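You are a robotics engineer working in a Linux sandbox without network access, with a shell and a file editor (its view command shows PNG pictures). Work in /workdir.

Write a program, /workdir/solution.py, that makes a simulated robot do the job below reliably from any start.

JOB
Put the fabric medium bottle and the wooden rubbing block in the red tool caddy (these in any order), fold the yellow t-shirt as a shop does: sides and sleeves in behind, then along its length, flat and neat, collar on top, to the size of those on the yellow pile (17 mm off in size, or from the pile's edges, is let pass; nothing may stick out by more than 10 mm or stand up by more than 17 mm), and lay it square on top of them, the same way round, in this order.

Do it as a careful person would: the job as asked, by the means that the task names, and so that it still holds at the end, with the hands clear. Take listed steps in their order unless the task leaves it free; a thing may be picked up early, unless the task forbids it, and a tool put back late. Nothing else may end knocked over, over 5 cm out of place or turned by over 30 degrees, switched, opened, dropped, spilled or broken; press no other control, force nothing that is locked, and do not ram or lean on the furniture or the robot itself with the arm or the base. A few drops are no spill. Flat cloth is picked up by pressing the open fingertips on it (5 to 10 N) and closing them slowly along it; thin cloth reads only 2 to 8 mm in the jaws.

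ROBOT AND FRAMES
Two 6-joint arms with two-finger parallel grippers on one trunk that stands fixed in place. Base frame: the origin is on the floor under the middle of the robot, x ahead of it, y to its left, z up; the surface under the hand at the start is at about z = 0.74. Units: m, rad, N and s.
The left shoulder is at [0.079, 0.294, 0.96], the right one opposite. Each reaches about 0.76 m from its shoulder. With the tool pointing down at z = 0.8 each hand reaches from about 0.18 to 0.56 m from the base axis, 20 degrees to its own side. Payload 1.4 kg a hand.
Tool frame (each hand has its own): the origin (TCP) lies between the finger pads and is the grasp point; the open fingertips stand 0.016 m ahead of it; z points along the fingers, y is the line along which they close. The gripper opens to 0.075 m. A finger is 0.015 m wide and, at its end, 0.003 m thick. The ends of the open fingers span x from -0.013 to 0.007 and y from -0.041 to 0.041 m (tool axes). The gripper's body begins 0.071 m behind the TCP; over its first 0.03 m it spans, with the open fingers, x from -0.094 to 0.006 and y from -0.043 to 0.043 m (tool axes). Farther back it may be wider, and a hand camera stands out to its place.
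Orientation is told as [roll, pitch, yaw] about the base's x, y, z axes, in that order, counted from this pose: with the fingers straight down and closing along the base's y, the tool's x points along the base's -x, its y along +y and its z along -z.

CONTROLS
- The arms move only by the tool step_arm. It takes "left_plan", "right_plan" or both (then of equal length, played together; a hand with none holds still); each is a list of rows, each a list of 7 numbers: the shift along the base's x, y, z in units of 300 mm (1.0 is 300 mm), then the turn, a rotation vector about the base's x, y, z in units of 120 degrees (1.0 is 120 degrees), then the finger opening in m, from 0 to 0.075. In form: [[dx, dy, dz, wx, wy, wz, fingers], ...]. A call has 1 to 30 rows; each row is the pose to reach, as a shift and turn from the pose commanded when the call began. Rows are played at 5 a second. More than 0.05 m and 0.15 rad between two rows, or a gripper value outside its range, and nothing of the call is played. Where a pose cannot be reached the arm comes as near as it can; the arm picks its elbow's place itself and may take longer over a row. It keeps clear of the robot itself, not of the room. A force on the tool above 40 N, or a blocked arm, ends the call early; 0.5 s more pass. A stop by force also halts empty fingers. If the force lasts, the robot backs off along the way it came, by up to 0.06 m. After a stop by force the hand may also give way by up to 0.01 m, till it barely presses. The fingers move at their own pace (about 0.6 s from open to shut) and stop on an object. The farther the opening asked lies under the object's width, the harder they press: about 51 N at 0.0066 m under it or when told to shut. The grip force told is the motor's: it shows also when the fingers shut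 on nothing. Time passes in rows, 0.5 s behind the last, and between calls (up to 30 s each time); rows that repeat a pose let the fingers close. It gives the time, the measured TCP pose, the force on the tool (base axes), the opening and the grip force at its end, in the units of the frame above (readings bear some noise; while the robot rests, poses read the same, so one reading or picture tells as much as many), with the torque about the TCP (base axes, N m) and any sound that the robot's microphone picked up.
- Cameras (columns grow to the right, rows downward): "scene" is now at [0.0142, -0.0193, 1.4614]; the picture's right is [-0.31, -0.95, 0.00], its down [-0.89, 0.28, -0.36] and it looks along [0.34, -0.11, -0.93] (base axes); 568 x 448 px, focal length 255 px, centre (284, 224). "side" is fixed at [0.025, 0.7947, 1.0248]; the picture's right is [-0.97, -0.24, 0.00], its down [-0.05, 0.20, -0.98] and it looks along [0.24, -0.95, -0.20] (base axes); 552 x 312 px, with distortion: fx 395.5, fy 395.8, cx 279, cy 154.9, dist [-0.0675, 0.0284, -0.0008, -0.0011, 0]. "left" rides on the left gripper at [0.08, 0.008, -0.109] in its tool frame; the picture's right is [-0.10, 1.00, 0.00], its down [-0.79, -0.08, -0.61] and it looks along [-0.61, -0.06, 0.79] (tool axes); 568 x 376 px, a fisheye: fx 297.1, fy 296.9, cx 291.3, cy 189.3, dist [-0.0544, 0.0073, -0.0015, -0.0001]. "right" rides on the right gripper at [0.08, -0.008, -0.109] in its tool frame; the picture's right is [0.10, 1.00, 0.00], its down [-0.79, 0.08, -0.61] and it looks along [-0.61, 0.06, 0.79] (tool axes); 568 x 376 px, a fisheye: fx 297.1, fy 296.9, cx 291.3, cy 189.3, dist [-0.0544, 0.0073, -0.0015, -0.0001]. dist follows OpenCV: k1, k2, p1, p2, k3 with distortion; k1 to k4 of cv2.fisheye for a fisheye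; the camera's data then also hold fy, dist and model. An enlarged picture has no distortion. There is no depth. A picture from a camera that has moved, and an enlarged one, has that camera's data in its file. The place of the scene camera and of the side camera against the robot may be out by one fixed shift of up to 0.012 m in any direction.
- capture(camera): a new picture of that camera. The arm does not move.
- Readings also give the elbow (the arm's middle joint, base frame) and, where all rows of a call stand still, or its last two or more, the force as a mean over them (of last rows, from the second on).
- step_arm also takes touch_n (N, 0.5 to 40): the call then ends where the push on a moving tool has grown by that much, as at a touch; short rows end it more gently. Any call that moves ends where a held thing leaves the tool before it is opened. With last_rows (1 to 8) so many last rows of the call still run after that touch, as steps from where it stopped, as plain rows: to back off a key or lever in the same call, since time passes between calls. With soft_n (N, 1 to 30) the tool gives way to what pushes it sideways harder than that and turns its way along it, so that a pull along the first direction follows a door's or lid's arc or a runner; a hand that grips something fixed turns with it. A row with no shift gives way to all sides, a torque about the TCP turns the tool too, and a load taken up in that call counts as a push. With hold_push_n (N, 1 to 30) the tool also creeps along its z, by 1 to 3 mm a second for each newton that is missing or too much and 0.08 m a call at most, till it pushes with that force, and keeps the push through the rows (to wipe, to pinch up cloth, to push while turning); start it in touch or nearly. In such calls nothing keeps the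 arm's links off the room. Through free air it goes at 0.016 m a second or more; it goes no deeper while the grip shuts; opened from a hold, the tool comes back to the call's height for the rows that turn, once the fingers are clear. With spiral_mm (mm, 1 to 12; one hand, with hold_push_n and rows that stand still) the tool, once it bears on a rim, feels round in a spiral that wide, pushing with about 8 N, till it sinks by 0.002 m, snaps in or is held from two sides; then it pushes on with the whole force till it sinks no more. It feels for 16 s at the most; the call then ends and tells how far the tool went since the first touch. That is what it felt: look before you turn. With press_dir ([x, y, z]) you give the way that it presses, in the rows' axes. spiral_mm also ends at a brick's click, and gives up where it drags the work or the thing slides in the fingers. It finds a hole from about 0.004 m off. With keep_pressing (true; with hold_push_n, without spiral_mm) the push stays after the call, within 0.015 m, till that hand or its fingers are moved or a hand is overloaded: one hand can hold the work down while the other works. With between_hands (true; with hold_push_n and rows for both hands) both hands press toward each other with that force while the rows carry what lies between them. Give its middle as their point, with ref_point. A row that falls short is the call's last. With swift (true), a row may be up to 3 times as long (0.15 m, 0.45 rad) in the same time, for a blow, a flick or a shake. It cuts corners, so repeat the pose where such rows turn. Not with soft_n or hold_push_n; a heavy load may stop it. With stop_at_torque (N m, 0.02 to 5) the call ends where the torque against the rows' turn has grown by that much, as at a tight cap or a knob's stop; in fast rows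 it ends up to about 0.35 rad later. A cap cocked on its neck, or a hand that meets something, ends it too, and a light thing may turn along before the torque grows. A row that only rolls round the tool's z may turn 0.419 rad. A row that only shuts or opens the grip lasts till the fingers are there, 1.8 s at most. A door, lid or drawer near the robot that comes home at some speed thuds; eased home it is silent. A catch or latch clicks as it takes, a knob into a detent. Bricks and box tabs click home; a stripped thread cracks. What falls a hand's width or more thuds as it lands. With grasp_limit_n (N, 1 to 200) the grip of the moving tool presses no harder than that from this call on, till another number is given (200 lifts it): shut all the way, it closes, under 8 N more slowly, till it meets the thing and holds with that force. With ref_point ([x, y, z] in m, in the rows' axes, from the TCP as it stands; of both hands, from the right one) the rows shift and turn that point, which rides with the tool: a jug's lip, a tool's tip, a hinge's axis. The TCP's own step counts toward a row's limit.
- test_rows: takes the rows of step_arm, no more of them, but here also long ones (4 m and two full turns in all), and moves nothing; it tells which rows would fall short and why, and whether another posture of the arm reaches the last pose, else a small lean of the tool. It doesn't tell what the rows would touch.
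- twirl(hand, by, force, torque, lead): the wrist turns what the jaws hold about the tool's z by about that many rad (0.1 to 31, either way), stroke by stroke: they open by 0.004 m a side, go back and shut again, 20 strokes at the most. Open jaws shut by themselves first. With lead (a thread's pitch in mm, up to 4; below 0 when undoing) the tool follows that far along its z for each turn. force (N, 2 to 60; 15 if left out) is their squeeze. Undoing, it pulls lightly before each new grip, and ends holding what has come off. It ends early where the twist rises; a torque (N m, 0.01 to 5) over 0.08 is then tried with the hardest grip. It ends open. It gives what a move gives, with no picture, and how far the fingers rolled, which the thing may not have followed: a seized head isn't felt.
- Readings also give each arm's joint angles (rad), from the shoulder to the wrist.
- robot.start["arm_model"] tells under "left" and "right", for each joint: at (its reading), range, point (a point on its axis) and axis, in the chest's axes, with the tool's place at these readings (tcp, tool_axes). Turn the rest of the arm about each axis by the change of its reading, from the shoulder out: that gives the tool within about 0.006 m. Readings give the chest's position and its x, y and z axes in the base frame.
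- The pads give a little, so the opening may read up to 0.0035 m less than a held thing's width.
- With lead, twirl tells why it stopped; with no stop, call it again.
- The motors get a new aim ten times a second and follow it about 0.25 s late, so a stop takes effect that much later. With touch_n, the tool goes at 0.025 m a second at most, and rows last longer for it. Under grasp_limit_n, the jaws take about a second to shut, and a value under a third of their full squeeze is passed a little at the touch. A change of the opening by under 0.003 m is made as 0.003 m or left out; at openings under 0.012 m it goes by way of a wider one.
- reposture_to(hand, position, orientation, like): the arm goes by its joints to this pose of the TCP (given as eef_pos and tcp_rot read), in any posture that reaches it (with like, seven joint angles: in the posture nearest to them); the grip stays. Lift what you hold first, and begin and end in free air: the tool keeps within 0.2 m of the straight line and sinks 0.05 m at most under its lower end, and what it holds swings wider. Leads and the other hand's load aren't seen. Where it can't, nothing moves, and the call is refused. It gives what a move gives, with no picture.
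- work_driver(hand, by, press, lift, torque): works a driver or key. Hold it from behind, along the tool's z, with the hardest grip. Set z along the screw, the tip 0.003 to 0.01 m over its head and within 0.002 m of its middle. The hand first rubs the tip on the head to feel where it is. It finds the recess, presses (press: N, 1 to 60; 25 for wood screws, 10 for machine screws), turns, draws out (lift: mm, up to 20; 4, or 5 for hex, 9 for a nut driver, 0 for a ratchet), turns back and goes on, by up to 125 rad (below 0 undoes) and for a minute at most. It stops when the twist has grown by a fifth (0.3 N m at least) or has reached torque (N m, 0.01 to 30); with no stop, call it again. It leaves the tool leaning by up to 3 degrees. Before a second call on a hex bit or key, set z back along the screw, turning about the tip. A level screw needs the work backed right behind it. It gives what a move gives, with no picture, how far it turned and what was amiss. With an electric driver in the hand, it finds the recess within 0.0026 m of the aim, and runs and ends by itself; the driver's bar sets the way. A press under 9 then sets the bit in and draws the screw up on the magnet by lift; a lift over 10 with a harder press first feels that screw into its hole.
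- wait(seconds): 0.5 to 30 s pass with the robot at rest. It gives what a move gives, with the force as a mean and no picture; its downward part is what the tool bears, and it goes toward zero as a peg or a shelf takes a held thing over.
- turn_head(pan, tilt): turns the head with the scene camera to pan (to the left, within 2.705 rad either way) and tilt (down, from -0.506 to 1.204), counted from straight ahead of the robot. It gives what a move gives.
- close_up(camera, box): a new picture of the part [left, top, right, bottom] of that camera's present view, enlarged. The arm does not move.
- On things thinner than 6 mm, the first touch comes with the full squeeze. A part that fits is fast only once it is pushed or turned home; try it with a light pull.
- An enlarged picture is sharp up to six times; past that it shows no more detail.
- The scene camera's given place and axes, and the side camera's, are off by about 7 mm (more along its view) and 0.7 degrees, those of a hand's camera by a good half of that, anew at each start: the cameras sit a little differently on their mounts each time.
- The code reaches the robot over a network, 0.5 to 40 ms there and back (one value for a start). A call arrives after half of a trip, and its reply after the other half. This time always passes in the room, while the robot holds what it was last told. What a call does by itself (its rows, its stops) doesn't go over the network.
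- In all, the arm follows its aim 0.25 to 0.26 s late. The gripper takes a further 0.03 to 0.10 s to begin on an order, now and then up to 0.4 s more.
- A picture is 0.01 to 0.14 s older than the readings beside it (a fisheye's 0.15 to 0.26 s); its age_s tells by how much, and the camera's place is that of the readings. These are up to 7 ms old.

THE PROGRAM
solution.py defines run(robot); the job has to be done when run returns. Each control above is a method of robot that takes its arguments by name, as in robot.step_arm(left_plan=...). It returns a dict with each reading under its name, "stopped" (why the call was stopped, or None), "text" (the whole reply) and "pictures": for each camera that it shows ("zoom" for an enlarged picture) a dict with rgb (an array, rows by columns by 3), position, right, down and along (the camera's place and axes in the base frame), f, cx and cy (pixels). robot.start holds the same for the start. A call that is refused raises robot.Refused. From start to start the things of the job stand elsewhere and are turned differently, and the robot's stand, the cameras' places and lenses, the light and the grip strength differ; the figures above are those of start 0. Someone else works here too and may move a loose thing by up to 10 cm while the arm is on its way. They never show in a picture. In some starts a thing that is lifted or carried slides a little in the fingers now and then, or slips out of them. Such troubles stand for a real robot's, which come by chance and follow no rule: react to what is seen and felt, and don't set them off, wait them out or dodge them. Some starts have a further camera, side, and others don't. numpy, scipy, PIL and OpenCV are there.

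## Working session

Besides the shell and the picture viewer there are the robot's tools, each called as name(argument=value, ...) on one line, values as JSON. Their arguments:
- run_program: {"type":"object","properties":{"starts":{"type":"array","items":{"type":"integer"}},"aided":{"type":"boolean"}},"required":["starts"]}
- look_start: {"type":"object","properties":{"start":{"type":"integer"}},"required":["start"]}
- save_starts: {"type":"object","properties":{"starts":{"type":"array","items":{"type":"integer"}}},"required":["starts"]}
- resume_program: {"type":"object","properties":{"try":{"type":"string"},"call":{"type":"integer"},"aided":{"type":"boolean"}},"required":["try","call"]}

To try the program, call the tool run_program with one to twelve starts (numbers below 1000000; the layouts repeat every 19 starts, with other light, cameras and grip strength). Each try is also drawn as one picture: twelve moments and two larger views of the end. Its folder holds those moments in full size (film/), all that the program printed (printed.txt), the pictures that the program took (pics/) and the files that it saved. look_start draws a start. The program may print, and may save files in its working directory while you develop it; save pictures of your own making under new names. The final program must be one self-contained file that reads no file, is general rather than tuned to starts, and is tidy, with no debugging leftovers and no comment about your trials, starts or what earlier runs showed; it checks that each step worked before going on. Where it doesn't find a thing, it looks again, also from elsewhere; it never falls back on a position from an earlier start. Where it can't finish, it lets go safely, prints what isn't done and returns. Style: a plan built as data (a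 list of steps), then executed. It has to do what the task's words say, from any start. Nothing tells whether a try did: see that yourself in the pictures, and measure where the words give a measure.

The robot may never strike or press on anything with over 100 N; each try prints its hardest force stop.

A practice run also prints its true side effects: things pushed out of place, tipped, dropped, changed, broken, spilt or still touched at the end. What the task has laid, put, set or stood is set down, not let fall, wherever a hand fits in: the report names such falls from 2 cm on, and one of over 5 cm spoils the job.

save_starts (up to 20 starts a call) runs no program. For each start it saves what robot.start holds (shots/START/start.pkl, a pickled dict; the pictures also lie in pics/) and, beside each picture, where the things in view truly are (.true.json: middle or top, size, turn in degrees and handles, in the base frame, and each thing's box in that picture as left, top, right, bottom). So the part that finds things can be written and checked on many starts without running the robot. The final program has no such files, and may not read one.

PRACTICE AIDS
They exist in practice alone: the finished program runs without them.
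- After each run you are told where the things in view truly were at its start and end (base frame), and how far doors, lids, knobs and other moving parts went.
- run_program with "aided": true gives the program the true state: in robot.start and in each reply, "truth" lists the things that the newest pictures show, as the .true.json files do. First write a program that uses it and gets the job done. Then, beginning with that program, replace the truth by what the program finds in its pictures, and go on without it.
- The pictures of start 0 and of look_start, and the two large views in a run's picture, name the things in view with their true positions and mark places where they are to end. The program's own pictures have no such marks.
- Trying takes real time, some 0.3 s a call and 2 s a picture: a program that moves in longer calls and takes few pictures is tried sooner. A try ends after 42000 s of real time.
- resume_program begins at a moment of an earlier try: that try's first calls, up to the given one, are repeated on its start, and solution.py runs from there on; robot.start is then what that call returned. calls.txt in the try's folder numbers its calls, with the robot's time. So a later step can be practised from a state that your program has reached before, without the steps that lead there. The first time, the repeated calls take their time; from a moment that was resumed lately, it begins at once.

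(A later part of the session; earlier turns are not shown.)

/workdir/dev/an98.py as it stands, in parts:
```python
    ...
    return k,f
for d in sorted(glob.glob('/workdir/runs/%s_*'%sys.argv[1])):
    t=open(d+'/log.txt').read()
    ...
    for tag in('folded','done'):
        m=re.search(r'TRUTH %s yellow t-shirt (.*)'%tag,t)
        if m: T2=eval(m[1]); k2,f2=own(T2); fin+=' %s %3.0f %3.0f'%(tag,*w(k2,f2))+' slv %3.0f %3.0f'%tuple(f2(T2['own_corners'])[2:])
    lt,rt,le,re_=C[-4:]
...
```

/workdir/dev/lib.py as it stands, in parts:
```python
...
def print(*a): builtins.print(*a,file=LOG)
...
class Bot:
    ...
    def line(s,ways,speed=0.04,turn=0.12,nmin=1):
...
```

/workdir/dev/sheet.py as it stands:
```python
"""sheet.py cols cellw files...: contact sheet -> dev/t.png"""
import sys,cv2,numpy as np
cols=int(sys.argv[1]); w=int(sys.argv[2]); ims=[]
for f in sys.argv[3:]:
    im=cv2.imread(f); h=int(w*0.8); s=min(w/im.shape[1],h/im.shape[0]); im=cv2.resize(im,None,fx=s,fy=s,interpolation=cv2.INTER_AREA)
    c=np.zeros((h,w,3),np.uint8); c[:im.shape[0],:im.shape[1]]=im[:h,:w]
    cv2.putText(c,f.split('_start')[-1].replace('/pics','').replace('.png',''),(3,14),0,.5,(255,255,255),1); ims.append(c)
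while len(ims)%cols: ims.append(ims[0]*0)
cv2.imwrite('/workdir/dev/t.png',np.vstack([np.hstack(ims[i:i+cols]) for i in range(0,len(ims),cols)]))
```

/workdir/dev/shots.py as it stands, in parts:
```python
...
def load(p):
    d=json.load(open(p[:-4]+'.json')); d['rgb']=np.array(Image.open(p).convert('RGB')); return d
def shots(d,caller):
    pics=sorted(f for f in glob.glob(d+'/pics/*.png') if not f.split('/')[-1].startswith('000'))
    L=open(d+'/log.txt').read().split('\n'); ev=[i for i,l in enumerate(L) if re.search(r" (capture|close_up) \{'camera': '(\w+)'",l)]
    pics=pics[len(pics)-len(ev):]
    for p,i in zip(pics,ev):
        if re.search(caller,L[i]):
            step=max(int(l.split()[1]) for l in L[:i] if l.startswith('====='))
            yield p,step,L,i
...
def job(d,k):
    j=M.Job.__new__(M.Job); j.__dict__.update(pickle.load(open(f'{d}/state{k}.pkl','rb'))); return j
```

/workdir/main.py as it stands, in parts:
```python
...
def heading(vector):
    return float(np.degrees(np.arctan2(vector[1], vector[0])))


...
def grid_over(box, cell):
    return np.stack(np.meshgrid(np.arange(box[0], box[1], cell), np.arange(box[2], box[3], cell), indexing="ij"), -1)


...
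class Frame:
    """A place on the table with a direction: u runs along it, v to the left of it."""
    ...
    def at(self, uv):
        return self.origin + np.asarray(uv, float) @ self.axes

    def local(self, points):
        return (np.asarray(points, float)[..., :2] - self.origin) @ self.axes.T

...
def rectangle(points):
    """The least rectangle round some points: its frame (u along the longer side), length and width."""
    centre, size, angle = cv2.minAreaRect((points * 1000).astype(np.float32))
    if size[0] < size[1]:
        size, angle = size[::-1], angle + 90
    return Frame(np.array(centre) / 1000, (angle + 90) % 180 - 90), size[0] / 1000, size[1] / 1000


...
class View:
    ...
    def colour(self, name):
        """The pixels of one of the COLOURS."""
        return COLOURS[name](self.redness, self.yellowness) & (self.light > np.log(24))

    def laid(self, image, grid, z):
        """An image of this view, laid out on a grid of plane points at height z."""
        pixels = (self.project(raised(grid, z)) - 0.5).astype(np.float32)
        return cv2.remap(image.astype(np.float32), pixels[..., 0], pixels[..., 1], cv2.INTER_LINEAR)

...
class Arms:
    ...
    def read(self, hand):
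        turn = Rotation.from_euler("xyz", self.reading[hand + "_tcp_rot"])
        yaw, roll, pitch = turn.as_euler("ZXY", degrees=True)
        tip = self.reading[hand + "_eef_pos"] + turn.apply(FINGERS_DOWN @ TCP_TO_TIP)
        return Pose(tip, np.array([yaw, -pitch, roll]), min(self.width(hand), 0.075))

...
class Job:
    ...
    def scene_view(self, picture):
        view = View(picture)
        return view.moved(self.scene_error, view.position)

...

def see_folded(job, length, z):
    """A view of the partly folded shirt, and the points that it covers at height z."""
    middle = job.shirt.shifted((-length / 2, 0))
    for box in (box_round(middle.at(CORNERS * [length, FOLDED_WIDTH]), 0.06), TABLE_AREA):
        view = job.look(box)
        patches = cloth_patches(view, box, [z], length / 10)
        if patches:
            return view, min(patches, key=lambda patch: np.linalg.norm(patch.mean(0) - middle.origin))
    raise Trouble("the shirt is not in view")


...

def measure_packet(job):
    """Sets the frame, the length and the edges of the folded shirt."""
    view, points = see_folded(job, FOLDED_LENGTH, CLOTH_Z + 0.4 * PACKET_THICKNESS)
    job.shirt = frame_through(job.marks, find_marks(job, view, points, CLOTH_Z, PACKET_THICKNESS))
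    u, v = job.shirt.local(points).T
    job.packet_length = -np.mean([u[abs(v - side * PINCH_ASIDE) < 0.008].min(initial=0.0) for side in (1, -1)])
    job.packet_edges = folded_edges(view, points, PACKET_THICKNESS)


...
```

```bash
cd /workdir/dev && cat an95.py; cat shots.py; cat pk.py; cat an97.py
```

```text
from shots import *
from main import *
from builtins import print
import cv2
out=[]
for rs in sys.argv[1:]:
    d='/workdir/runs/'+rs; j=job(d,9); best=None
    for p,step,L,i in shots(d,"'scene'"):
        if step==10 and 'see_print' in L[i] or step==9 and L[i-3:i] and any('HOOK done' in l for l in L[i-4:i]): best=(p,L,i); break
    if not best: continue
    p,L,i=best; view=j.scene_view(load(p)); rgb=load(p)['rgb']
    grid=j.pile.at(grid_over((-.15,.15,-.14,.14),.0007))
    im=np.dstack([view.laid(rgb[...,c],grid,.792) for c in range(3)]).astype(np.uint8)
    for a,b,col in((.1145,.0945,(255,255,255)),):
        cv2.rectangle(im,(int((.14-b)/.0007),int((.15-a)/.0007)),(int((.14+b)/.0007),int((.15+a)/.0007)),col,1)
    im=np.ascontiguousarray(im[::-1,::-1]); cv2.putText(im,rs,(4,14),0,.5,(255,255,255)); out.append(im)
n=5; out+=[out[0]*0]*(-len(out)%n)
Image.fromarray(np.vstack([np.hstack(out[k:k+n]) for k in range(0,len(out),n)])).save('/workdir/dev/t.png')
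"""helper: (run dir, picture file, caller, job state before, next truth) for logged pictures"""
import sys,glob,re,os,json,pickle,ast
sys.path[:0]=['/workdir/dev','/workdir']
import numpy as np, main as M
from PIL import Image
M.print=lambda *a:None
def load(p):
    d=json.load(open(p[:-4]+'.json')); d['rgb']=np.array(Image.open(p).convert('RGB')); return d
def shots(d,caller):
    pics=sorted(f for f in glob.glob(d+'/pics/*.png') if not f.split('/')[-1].startswith('000'))
    L=open(d+'/log.txt').read().split('\n'); ev=[i for i,l in enumerate(L) if re.search(r" (capture|close_up) \{'camera': '(\w+)'",l)]
    pics=pics[len(pics)-len(ev):]
    for p,i in zip(pics,ev):
        if re.search(caller,L[i]):
            step=max(int(l.split()[1]) for l in L[:i] if l.startswith('====='))
            yield p,step,L,i
def truth(L,i,name='yellow t-shirt',back=False):
    for l in (L[:i][::-1] if back else L[i:]):
        if l.startswith('TRUTH') and f' {name} '+'{' in l: return ast.literal_eval(l[l.index('{'):])
def job(d,k):
    j=M.Job.__new__(M.Job); j.__dict__.update(pickle.load(open(f'{d}/state{k}.pkl','rb'))); return j
"""pk.py RUN starts caller cols w : pictures taken by calls whose log line holds `caller`"""
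import sys,glob,re,os
run,starts,caller,cols,w=sys.argv[1:6]
out=[]
for s in starts.split(','):
    d=f'/workdir/runs/{run}_start{s}'
    pics=sorted(f for f in glob.glob(d+'/pics/*.png') if not f.split('/')[-1].startswith('000'))
    ev=[l for l in open(d+'/log.txt') if re.search(r" (capture|close_up) \{'camera': '(\w+)'",l)]
    pics=pics[len(pics)-len(ev):]
    out+=[p for p,e in zip(pics,ev) if re.search(caller,e)]
os.system(f'python3 /workdir/dev/sheet.py {cols} {w} '+' '.join(out))
import sys,re,glob,numpy as np
np.set_printoptions(precision=0,suppress=True,linewidth=220)
def parse(l):
    m=re.search(r'(L|R) p=\[(.*?)\] e=\[(.*?)\] lean=\[(.*?)\] F=\[(.*?)\] w=(\S+)',l)
    f=lambda s:np.array([float(x) for x in s.replace(',',' ').split()])
    return dict(h=m[1],p=f(m[2]),e=f(m[3]),lean=f(m[4]),F=f(m[5]),w=float(m[6]))
def shape(l):
    t=eval(l[l.index('{'):]); c=np.array(t['corners'])[:,:2]; c=c[np.argsort(c[:,0])]
    near=c[:2][np.argsort(c[:2,1])]; far=c[2:][np.argsort(c[2:,1])]
    hd=lambda v:np.degrees(np.arctan2(v[1],v[0]))
    ax=hd(far.mean(0)-near.mean(0))
    return ax,hd(near[1]-near[0])-90,t
for d in sorted(glob.glob('/workdir/runs/040_*')+glob.glob('/workdir/runs/04*')):
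    t=open(d+'/log.txt').read()
    if '===== 7' not in t: continue
    L=t.split('===== 6')[1].split('===== 7')[0].split('\n')
    g=[parse(l) for l in L if 'grip<pinch' in l]; gl=[x for x in g if x['h']=='L'][-1]; gr=[x for x in g if x['h']=='R'][-1]
    w=[l for l in L if l.startswith('width')][0]; sa=float(re.search(r'angle=np.float64\((.*?)\)',w)[1])
    held=[l for l in L if l.startswith('held')][0]
    hl=[[float(x) for x in s.replace(',',' ').split()] for s in re.findall(r'\[(.*?)\]',held)]
    c=[parse(l) for l in L if 'move<carry_cloth' in l]; cl=[x for x in c if x['h']=='L'][-1]; cr=[x for x in c if x['h']=='R'][-1]
    s0=[l for l in t.split('\n') if l.startswith('TRUTH strip yellow')]; s1=[l for l in L if l.startswith('TRUTH folded yellow')]
    if not s1: continue
    a0=shape(s0[0])[0]; a1,f1,T=shape(s1[0])
    print(f"{d[14:]:13s} strip seen {sa:5.1f} true {a0:5.1f} | Lskew {gl['lean'][0]+90-sa:4.0f} p{gl['lean'][1]:3.0f} r{gl['lean'][2]:3.0f} w{gl['w']*1e3:4.1f} Fz{gl['F'][2]:5.1f} | Rskew {gr['lean'][0]-90-sa:4.0f} r{gr['lean'][2]:3.0f} w{gr['w']*1e3:4.1f} Fz{gr['F'][2]:5.1f} | du {1e3*(hl[0][0]-hl[1][0]):4.1f} end yaw {cl['lean'][0]:.0f} {cr['lean'][0]:.0f} dx {1e3*(cl['p'][0]-cr['p'][0]):3.0f} | top {a1-a0:5.1f} foldline {f1-a0:5.1f} SKEW {f1-a1:5.1f}")
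```

```bash
cd /workdir/dev && cat > an99.py <<'E'
"""an99.py RUN_startN ... : rectified strip / folded / pushed / done, each in the shirt's own frame"""
from shots import *
from main import *
from builtins import print
import cv2
C=.001
def rect(j,p,fr,box,z):
    view=j.scene_view(load(p)); rgb=load(p)['rgb']
    grid=fr.at(grid_over(box,C))
    im=np.dstack([view.laid(rgb[...,c],grid,z) for c in range(3)])
    im=np.clip(im*150/np.percentile(im,90),0,255).astype(np.uint8)
    return np.ascontiguousarray(im[::-1,::-1])
cols=[]
for rs in sys.argv[1:]:
    d='/workdir/runs/'+rs; col=[]
    S=list(shots(d,"'scene'"))
    def frame_after(L,i,key):
        for l in L[i:]:
            if key in l:
                m=re.search(r'origin=array\(\[(.*?)\]\), angle=(?:np.float64\()?([-\d.e]+)',l)
                return Frame(np.array([float(x) for x in m[1].split(',')]),float(m[2]))
    try:
        j=job(d,5)
        p,step,L,i=[s for s in S if s[1]==6 and 'see_folded' in s[2][s[3]]][0]
        im=rect(j,p,frame_after(L,i,'width'),(-.47,.02,-.13,.13),.75); 
        for v in(-.0945,.0945): cv2.line(im,(int((.13-v)/C),0),(int((.13-v)/C),999),(255,255,255))
        cv2.putText(im,rs,(4,14),0,.5,(255,255,255)); col.append(im)
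        P=[s for s in S if s[1]==7 and 'see_folded' in s[2][s[3]]]
        for k in(0,-1):
            p,step,L,i=P[k]
            im=rect(j,p,frame_after(L,i,'measure_packet'),(-.255,.025,-.13,.13),.755)
            cv2.rectangle(im,(int((.13-.0945)/C),25),(int((.13+.0945)/C),25+229),(255,255,255)); col.append(im)
        j=job(d,9)
        p,step,L,i=[s for s in S if s[1]==9 and any('HOOK done' in l for l in s[2][s[3]-4:s[3]])][0]
        im=rect(j,p,j.pile,(-.14,.14,-.13,.13),.792); cv2.rectangle(im,(int((.13-.0945)/C),25),(int((.13+.0945)/C),25+229),(255,255,255)); col.append(im)
    except Exception as e: print(rs,repr(e))
    if col:
        im=np.vstack([c[:,:260] for c in col]); cols.append(np.pad(im,((0,1335-len(im)),(0,4),(0,0))))
Image.fromarray(np.hstack(cols)).save('/workdir/dev/t.png')
E
python3 an99.py 040_start49 040_start60 040_start66 040_start74 040_start80 039_start47 039_start57
```

```text
(no output)
```

View /workdir/dev/t.png

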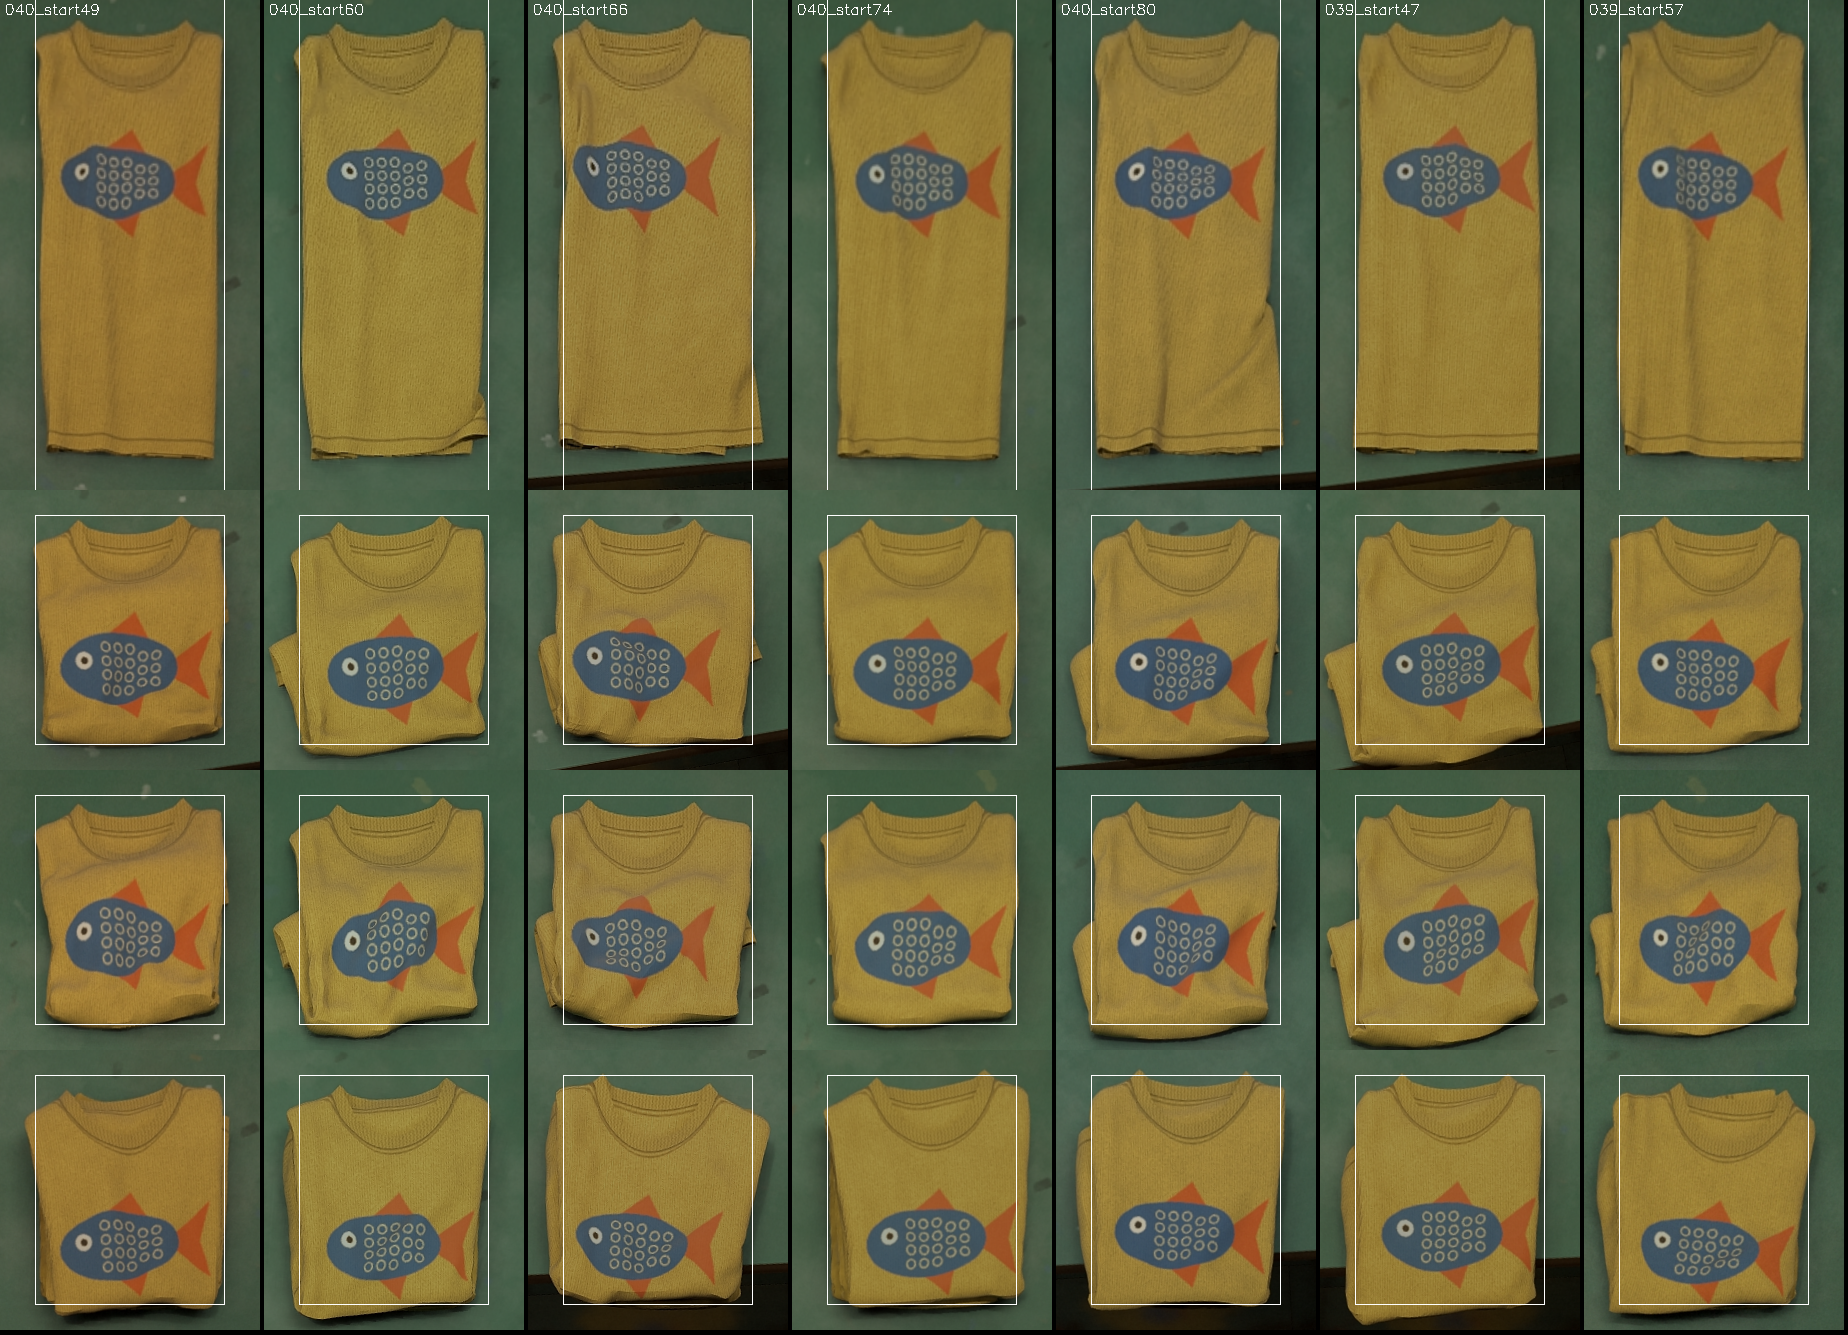

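```bash
cd /workdir/dev && cat > an100.py <<'E'
"""folded packet drawn in the strip's frame with the strip's outline and the hands' places"""
from shots import *
from main import *
from builtins import print
import cv2
C=.001
def rect(j,p,fr,box,z):
    view=j.scene_view(load(p)); rgb=load(p)['rgb']
    grid=fr.at(grid_over(box,C))
    im=np.dstack([view.laid(rgb[...,c],grid,z) for c in range(3)])
    im=np.clip(im*150/np.percentile(im,90),0,255).astype(np.uint8)
    m=view.laid(view.colour('cloth')|view.colour('orange'),grid,z)>.5
    return np.ascontiguousarray(im[::-1,::-1]),ndimage.binary_fill_holes(m[::-1,::-1])
cols=[]
def frame_after(L,i,key):
    for l in L[i:]:
        if key in l:
            m=re.search(r'origin=array\(\[(.*?)\]\), angle=(?:np.float64\()?([-\d.e]+)',l)
            return Frame(np.array([float(x) for x in m[1].split(',')]),float(m[2]))
for rs in sys.argv[1:]:
    d='/workdir/runs/'+rs
    S=list(shots(d,"'scene'")); j=job(d,5)
    p,step,L,i=[s for s in S if s[1]==6 and 'see_folded' in s[2][s[3]]][0]
    fr=frame_after(L,i,'width'); box=(-.49,-.13,-.13,.13)
    _,m=rect(j,p,fr,box,.748)
    p,step,L,i=[s for s in S if s[1]==7 and 'see_folded' in s[2][s[3]]][0]
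    im,_=rect(j,p,fr,box,.753)
    im[m^ndimage.binary_erosion(m)]=(255,255,255)
    t=open(d+'/log.txt').read().split('===== 6')[1].split('===== 7')[0].split('\n')
    for key,col in(('grip<pinch',(255,0,0)),('move<carry_cloth',(0,0,255))):
        for h in 'LR':
            l=[l for l in t if key in l and f' {h} p=' in l][-1]
            u,v=fr.local(np.array([float(x) for x in re.search(r'p=\[(.*?)\]',l)[1].split()]))
            cv2.circle(im,(int((.13-v)/C),int((box[1]-u)/C)),4,col,-1)
    cv2.putText(im,rs+' %.1f'%fr.angle,(4,14),0,.5,(255,255,255)); cols.append(np.pad(im[:360,:260],((0,4),(0,4),(0,0))))
n=6; cols+=[cols[0]*0]*(-len(cols)%n)
Image.fromarray(np.vstack([np.hstack(cols[k:k+n]) for k in range(0,len(cols),n)])).save('/workdir/dev/t.png')
E
python3 an100.py 040_start49 040_start60 040_start66 040_start74 040_start80 039_start47 039_start57 039_start52 039_start55 039_start59 039_start61 038_start9 038_start12 038_start40 036_start10 036_start28 036_start40 036_start7; python3 an97.py | sort -u
```

```text
040_start49   strip seen  -5.8 true  -5.4 | Lskew    7 p 37 r  1 w 4.5 Fz 10.0 | Rskew   -3 r -2 w 4.0 Fz  7.8 | du  7.9 end yaw -99 79 dx  19 | top  -1.8 foldline  -1.3 SKEW   0.4
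040_start60   strip seen  -5.7 true  -3.9 | Lskew    7 p 45 r  1 w 5.9 Fz  9.3 | Rskew   -3 r  4 w 7.1 Fz  8.8 | du  9.5 end yaw -99 79 dx  16 | top  -2.4 foldline   0.6 SKEW   3.0
040_start66   strip seen  -4.0 true  -3.1 | Lskew   11 p 47 r  1 w 4.8 Fz  8.6 | Rskew   -4 r  3 w 6.1 Fz  9.4 | du 11.6 end yaw -97 79 dx  14 | top  -6.9 foldline  -9.2 SKEW  -2.3
040_start74   strip seen  -5.9 true  -5.8 | Lskew    6 p 45 r -3 w 5.6 Fz  9.2 | Rskew   -3 r  0 w 6.1 Fz  9.8 | du  7.5 end yaw -99 79 dx   9 | top   2.2 foldline   0.9 SKEW  -1.3
040_start80   strip seen  -4.4 true  -4.7 | Lskew   12 p 46 r  4 w 6.7 Fz  9.2 | Rskew   -4 r  2 w 5.1 Fz  8.7 | du 10.7 end yaw -97 79 dx  12 | top  -3.7 foldline   2.4 SKEW   6.1
```

View /workdir/dev/t.png

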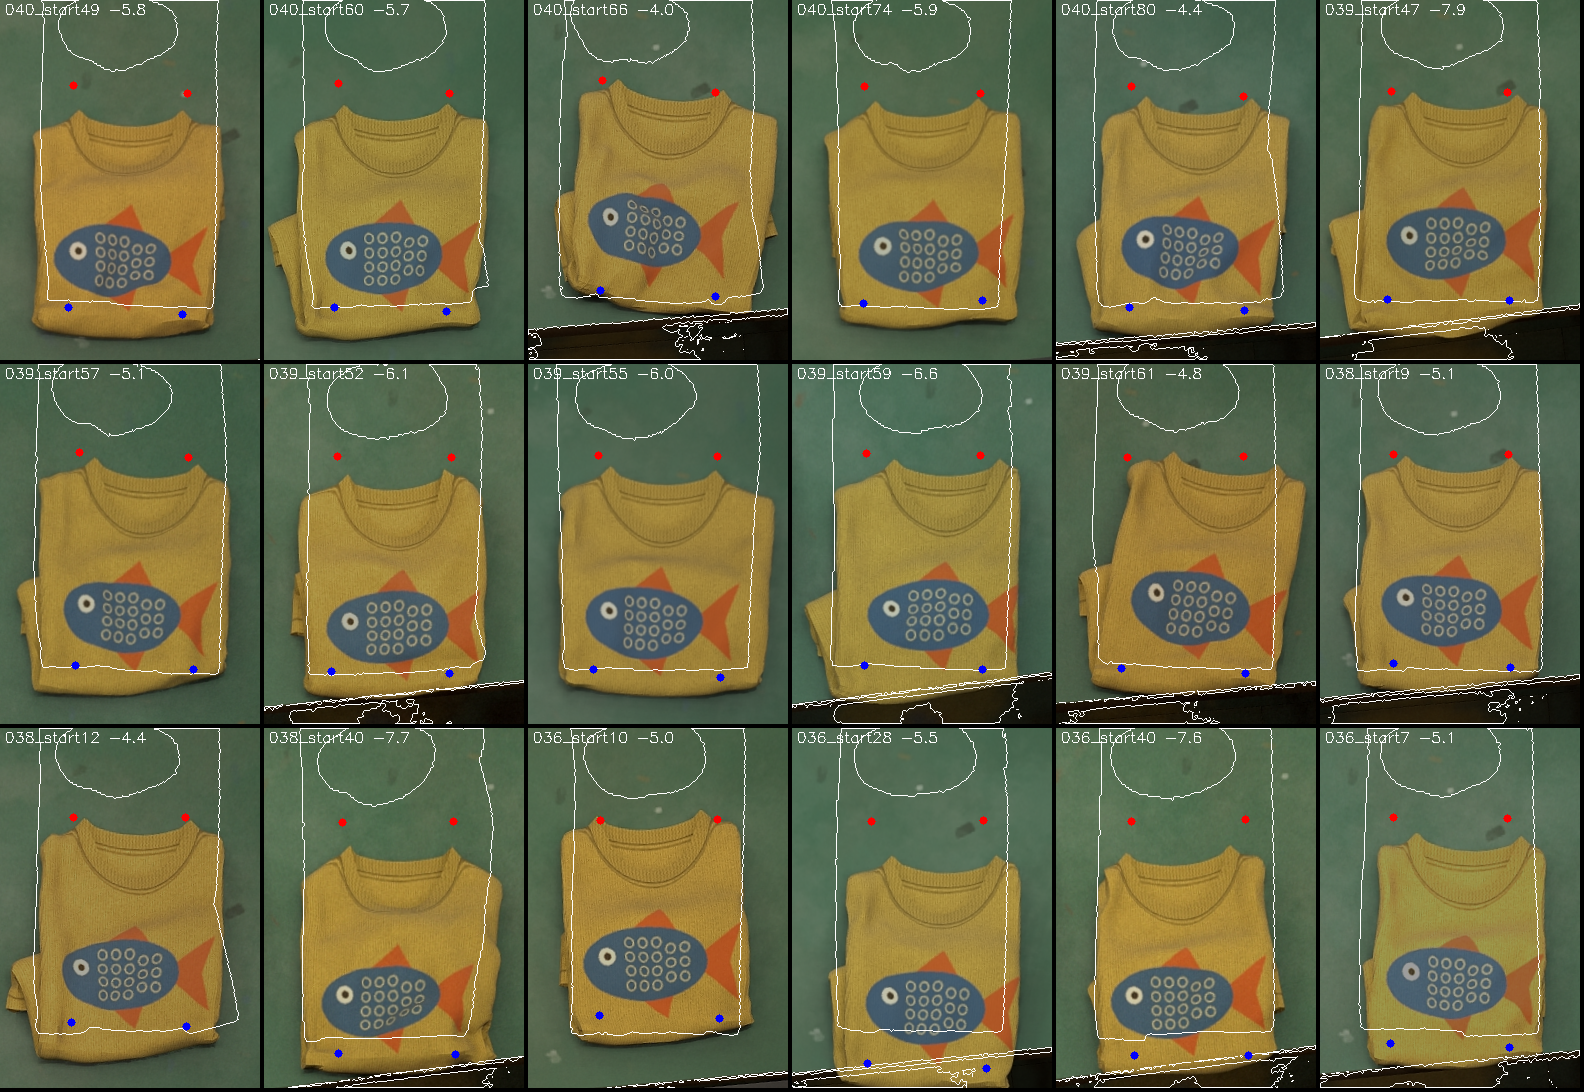

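```bash
cd /workdir/dev && cat > an101.py <<'E'
from shots import *
from main import Frame,heading
from builtins import print
np.set_printoptions(precision=0,suppress=True,linewidth=250,formatter={'float':lambda x:'%4.0f'%x})
for d in sorted(sum([glob.glob('/workdir/runs/%s_*'%r) for r in sys.argv[1:]],[])):
    t=open(d+'/log.txt').read()
    g=lambda tag:(lambda m:eval(m[-1]) if m else None)(re.findall(r'TRUTH %s yellow t-shirt (.*)'%tag,t))
    S,F,D,T=g('strip'),g('folded'),g('done'),g('top')
    if not F: continue
    def fr(T):
        k=np.array(T['corners'])[:,:2]; k=k[np.argsort(k[:,0])]
        return Frame(k[:2].mean(0),heading(k[2:].mean(0)-k[:2].mean(0)))
    f=fr(S); o=lambda T,f:f.local(np.array(T['own_corners']))*1000
    s,a=o(S,f),o(F,f)
    line=d[14:].replace('start','').ljust(8)+' strip hemR %s hemL %s'%(s[0],s[1])+' | moved: hemR %s hemL %s slvR %s slvL %s neck %s'%(*(a-s),(f.local(F['neck'])-f.local(S['neck']))*1000)
    if D:
        h=fr(D); b=o(D,h); line+=' | done v: hemR %s hemL %s'%(b[0]-[0,s[0,1]],b[1]-[0,s[1,1]])
    print(line)
E
python3 an101.py 036 038 039 040; grep "TRUTH done yellow" ../runs/040_start80/log.txt
```

```text
036_10   strip hemR [  -0   25] hemL [   4  -11] | moved: hemR [  56    1] hemL [  53    3] slvR [-216   -5] slvL [-213    4] neck [-216    4] | done v: hemR [ 189   -0] hemL [ 197  -13]
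036_28   strip hemR [   0   49] hemL [   6   -0] | moved: hemR [  29  -20] hemL [  41   -7] slvR [-251  -20] slvL [-260  -11] neck [-258  -21] | done v: hemR [ 193  -14] hemL [ 198  -25]
036_4    strip hemR [  -1   21] hemL [  -1  -25] | moved: hemR [   8   12] hemL [  10   12] slvR [-242  -12] slvL [-253   -6] neck [-249  -13]
036_40   strip hemR [  -5   39] hemL [   5  -14] | moved: hemR [  -1  -19] hemL [   9  -21] slvR [-255   -2] slvL [-247    3] neck [-251    2] | done v: hemR [ 201   -2] hemL [ 203  -14]
036_7    strip hemR [   2   27] hemL [  -4  -27] | moved: hemR [  21  -16] hemL [  22  -11] slvR [-232  -11] slvL [-242  -10] neck [-239  -15] | done v: hemR [ 189   -4] hemL [ 194   -3]
038_12   strip hemR [  -6   56] hemL [  -4  -63] | moved: hemR [  33   24] hemL [  24   28] slvR [-218   -1] slvL [-222    3] neck [-222    1] | done v: hemR [ 168   33] hemL [ 201   34]
038_14   strip hemR [  12   36] hemL [  -7  -64] | moved: hemR [  31  -16] hemL [  72  -13] slvR [-224   -5] slvL [-229   11] neck [-235    3]
038_17   strip hemR [   2   42] hemL [   2  -27] | moved: hemR [  57  -26] hemL [  78   -6] slvR [-224  -13] slvL [-221   -3] neck [-231   -8] | done v: hemR [ 110  -15] hemL [ 169  -10]
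038_4    strip hemR [   8   30] hemL [  -3  -19] | moved: hemR [  50   31] hemL [  44   13] slvR [-208  -11] slvL [-224   -7] neck [-224  -21]
038_40   strip hemR [   8   18] hemL [  33  -23] | moved: hemR [  29  -24] hemL [  40  -21] slvR [-233  -16] slvL [-243   -5] neck [-245  -17] | done v: hemR [ 198   12] hemL [ 180    3]
038_9    strip hemR [   1   43] hemL [   1  -24] | moved: hemR [  44  -18] hemL [  56   -4] slvR [-222   -6] slvL [-222   -0] neck [-223   -4] | done v: hemR [ 199   31] hemL [ 203    1]
039_47   strip hemR [   1   42] hemL [   4  -20] | moved: hemR [  62   28] hemL [  66    1] slvR [-216  -11] slvL [-223   -6] neck [-225  -14] | done v: hemR [ 167   49] hemL [ 196    6]
039_52   strip hemR [  -5   36] hemL [   5  -16] | moved: hemR [  40   12] hemL [  30    9] slvR [-222  -15] slvL [-226    6] neck [-236   10] | done v: hemR [ 210   -3] hemL [ 207  -10]
039_55   strip hemR [   3   28] hemL [   4  -38] | moved: hemR [  33   -1] hemL [  27   -3] slvR [-223  -19] slvL [-231   -6] neck [-235  -17] | done v: hemR [ 198   17] hemL [ 198    6]
039_57   strip hemR [   9   33] hemL [  -1  -41] | moved: hemR [  40   19] hemL [  51    7] slvR [-220   -8] slvL [-222    4] neck [-228  -14] | done v: hemR [ 179   53] hemL [ 212   33]
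039_59   strip hemR [   5   39] hemL [   2  -10] | moved: hemR [  28   15] hemL [  43    1] slvR [-223   -7] slvL [-228   -4] neck [-227  -10] | done v: hemR [ 178   42] hemL [ 196   11]
039_61   strip hemR [   3   50] hemL [  -1  -19] | moved: hemR [  62   -0] hemL [  66   -0] slvR [-209  -23] slvL [-227  -17] neck [-226  -35] | done v: hemR [ 172   31] hemL [ 197   27]
040_49   strip hemR [   6   25] hemL [  -0  -14] | moved: hemR [  80  -17] hemL [  89  -14] slvR [-234   -0] slvL [-231    2] neck [-241    2] | done v: hemR [ 189  -11] hemL [ 194  -25]
040_60   strip hemR [  -8   54] hemL [   2  -30] | moved: hemR [  59   12] hemL [  50   24] slvR [-226    2] slvL [-230    7] neck [-236    1] | done v: hemR [ 185   18] hemL [ 194   13]
040_66   strip hemR [   1   37] hemL [  -3  -69] | moved: hemR [  29    2] hemL [  54  -19] slvR [-208  -17] slvL [-215  -13] neck [-217  -24] | done v: hemR [ 201   52] hemL [ 195   10]
040_74   strip hemR [   4   18] hemL [   2  -10] | moved: hemR [  58    9] hemL [  72  -14] slvR [-223  -11] slvL [-222   -5] neck [-231   -4] | done v: hemR [ 198   27] hemL [ 200   -9]
040_80   strip hemR [  -2   41] hemL [  -1  -40] | moved: hemR [  47   -1] hemL [  63  -11] slvR [-220  -10] slvL [-222   -6] neck [-227  -10] | done v: hemR [ 177   40] hemL [ 198    3]
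TRUTH done yellow t-shirt {'centre': [0.337, -0.068, 0.791], 'corners': [[0.235, -0.151, 0.787], [0.442, -0.178, 0.794], [0.449, 0.01, 0.789], [0.234, 0.024, 0.796]], 'top_z': 0.809, 'own_corners': [[0.419, 0.0, 0.79], [0.428, -0.119, 0.79], [0.392, -0.018, 0.788], [0.374, -0.126, 0.796]], 'lies_open': 0.3, 'neck': [0.455, -0.088, 0.783]}
```

```bash
cd /workdir/dev && cat hk.py; python3 hk.py 040 80,60,74,49 top,folded s 4 480
```

```text
"""hk.py RUN starts tag[,tag] kinds cols cellw : sheet of the pictures taken in hooks. kinds: s(ide) t(op) l r"""
import sys,glob,json,re,os
run,starts,tags,kinds,cols,w=sys.argv[1:7]
out=[]
for s in starts.split(','):
    d=f'/workdir/runs/{run}_start{s}'
    pics=sorted(f for f in glob.glob(d+'/pics/*.png') if not f.split('/')[-1].startswith('000'))
    ev=[];tag=None
    for l in open(d+'/log.txt'):
        if l.startswith('HOOK'): tag=l.split()[1]
        m=re.search(r" (capture|close_up) \{'camera': '(\w+)'",l)
        if m: ev.append((tag,m.group(1),m.group(2)))
        if " wait {" in l: tag=None
    pics=pics[len(pics)-len(ev):]
    for t in tags.split(','):
        for k in kinds:
            want={'s':('close_up','side'),'t':('close_up','scene'),'l':('capture','left'),'r':('capture','right')}[k]
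            out+=[p for p,e in zip(pics,ev) if e==(t,*want)][-1:]
os.system(f'python3 /workdir/dev/sheet.py {cols} {w} '+' '.join(out))
```

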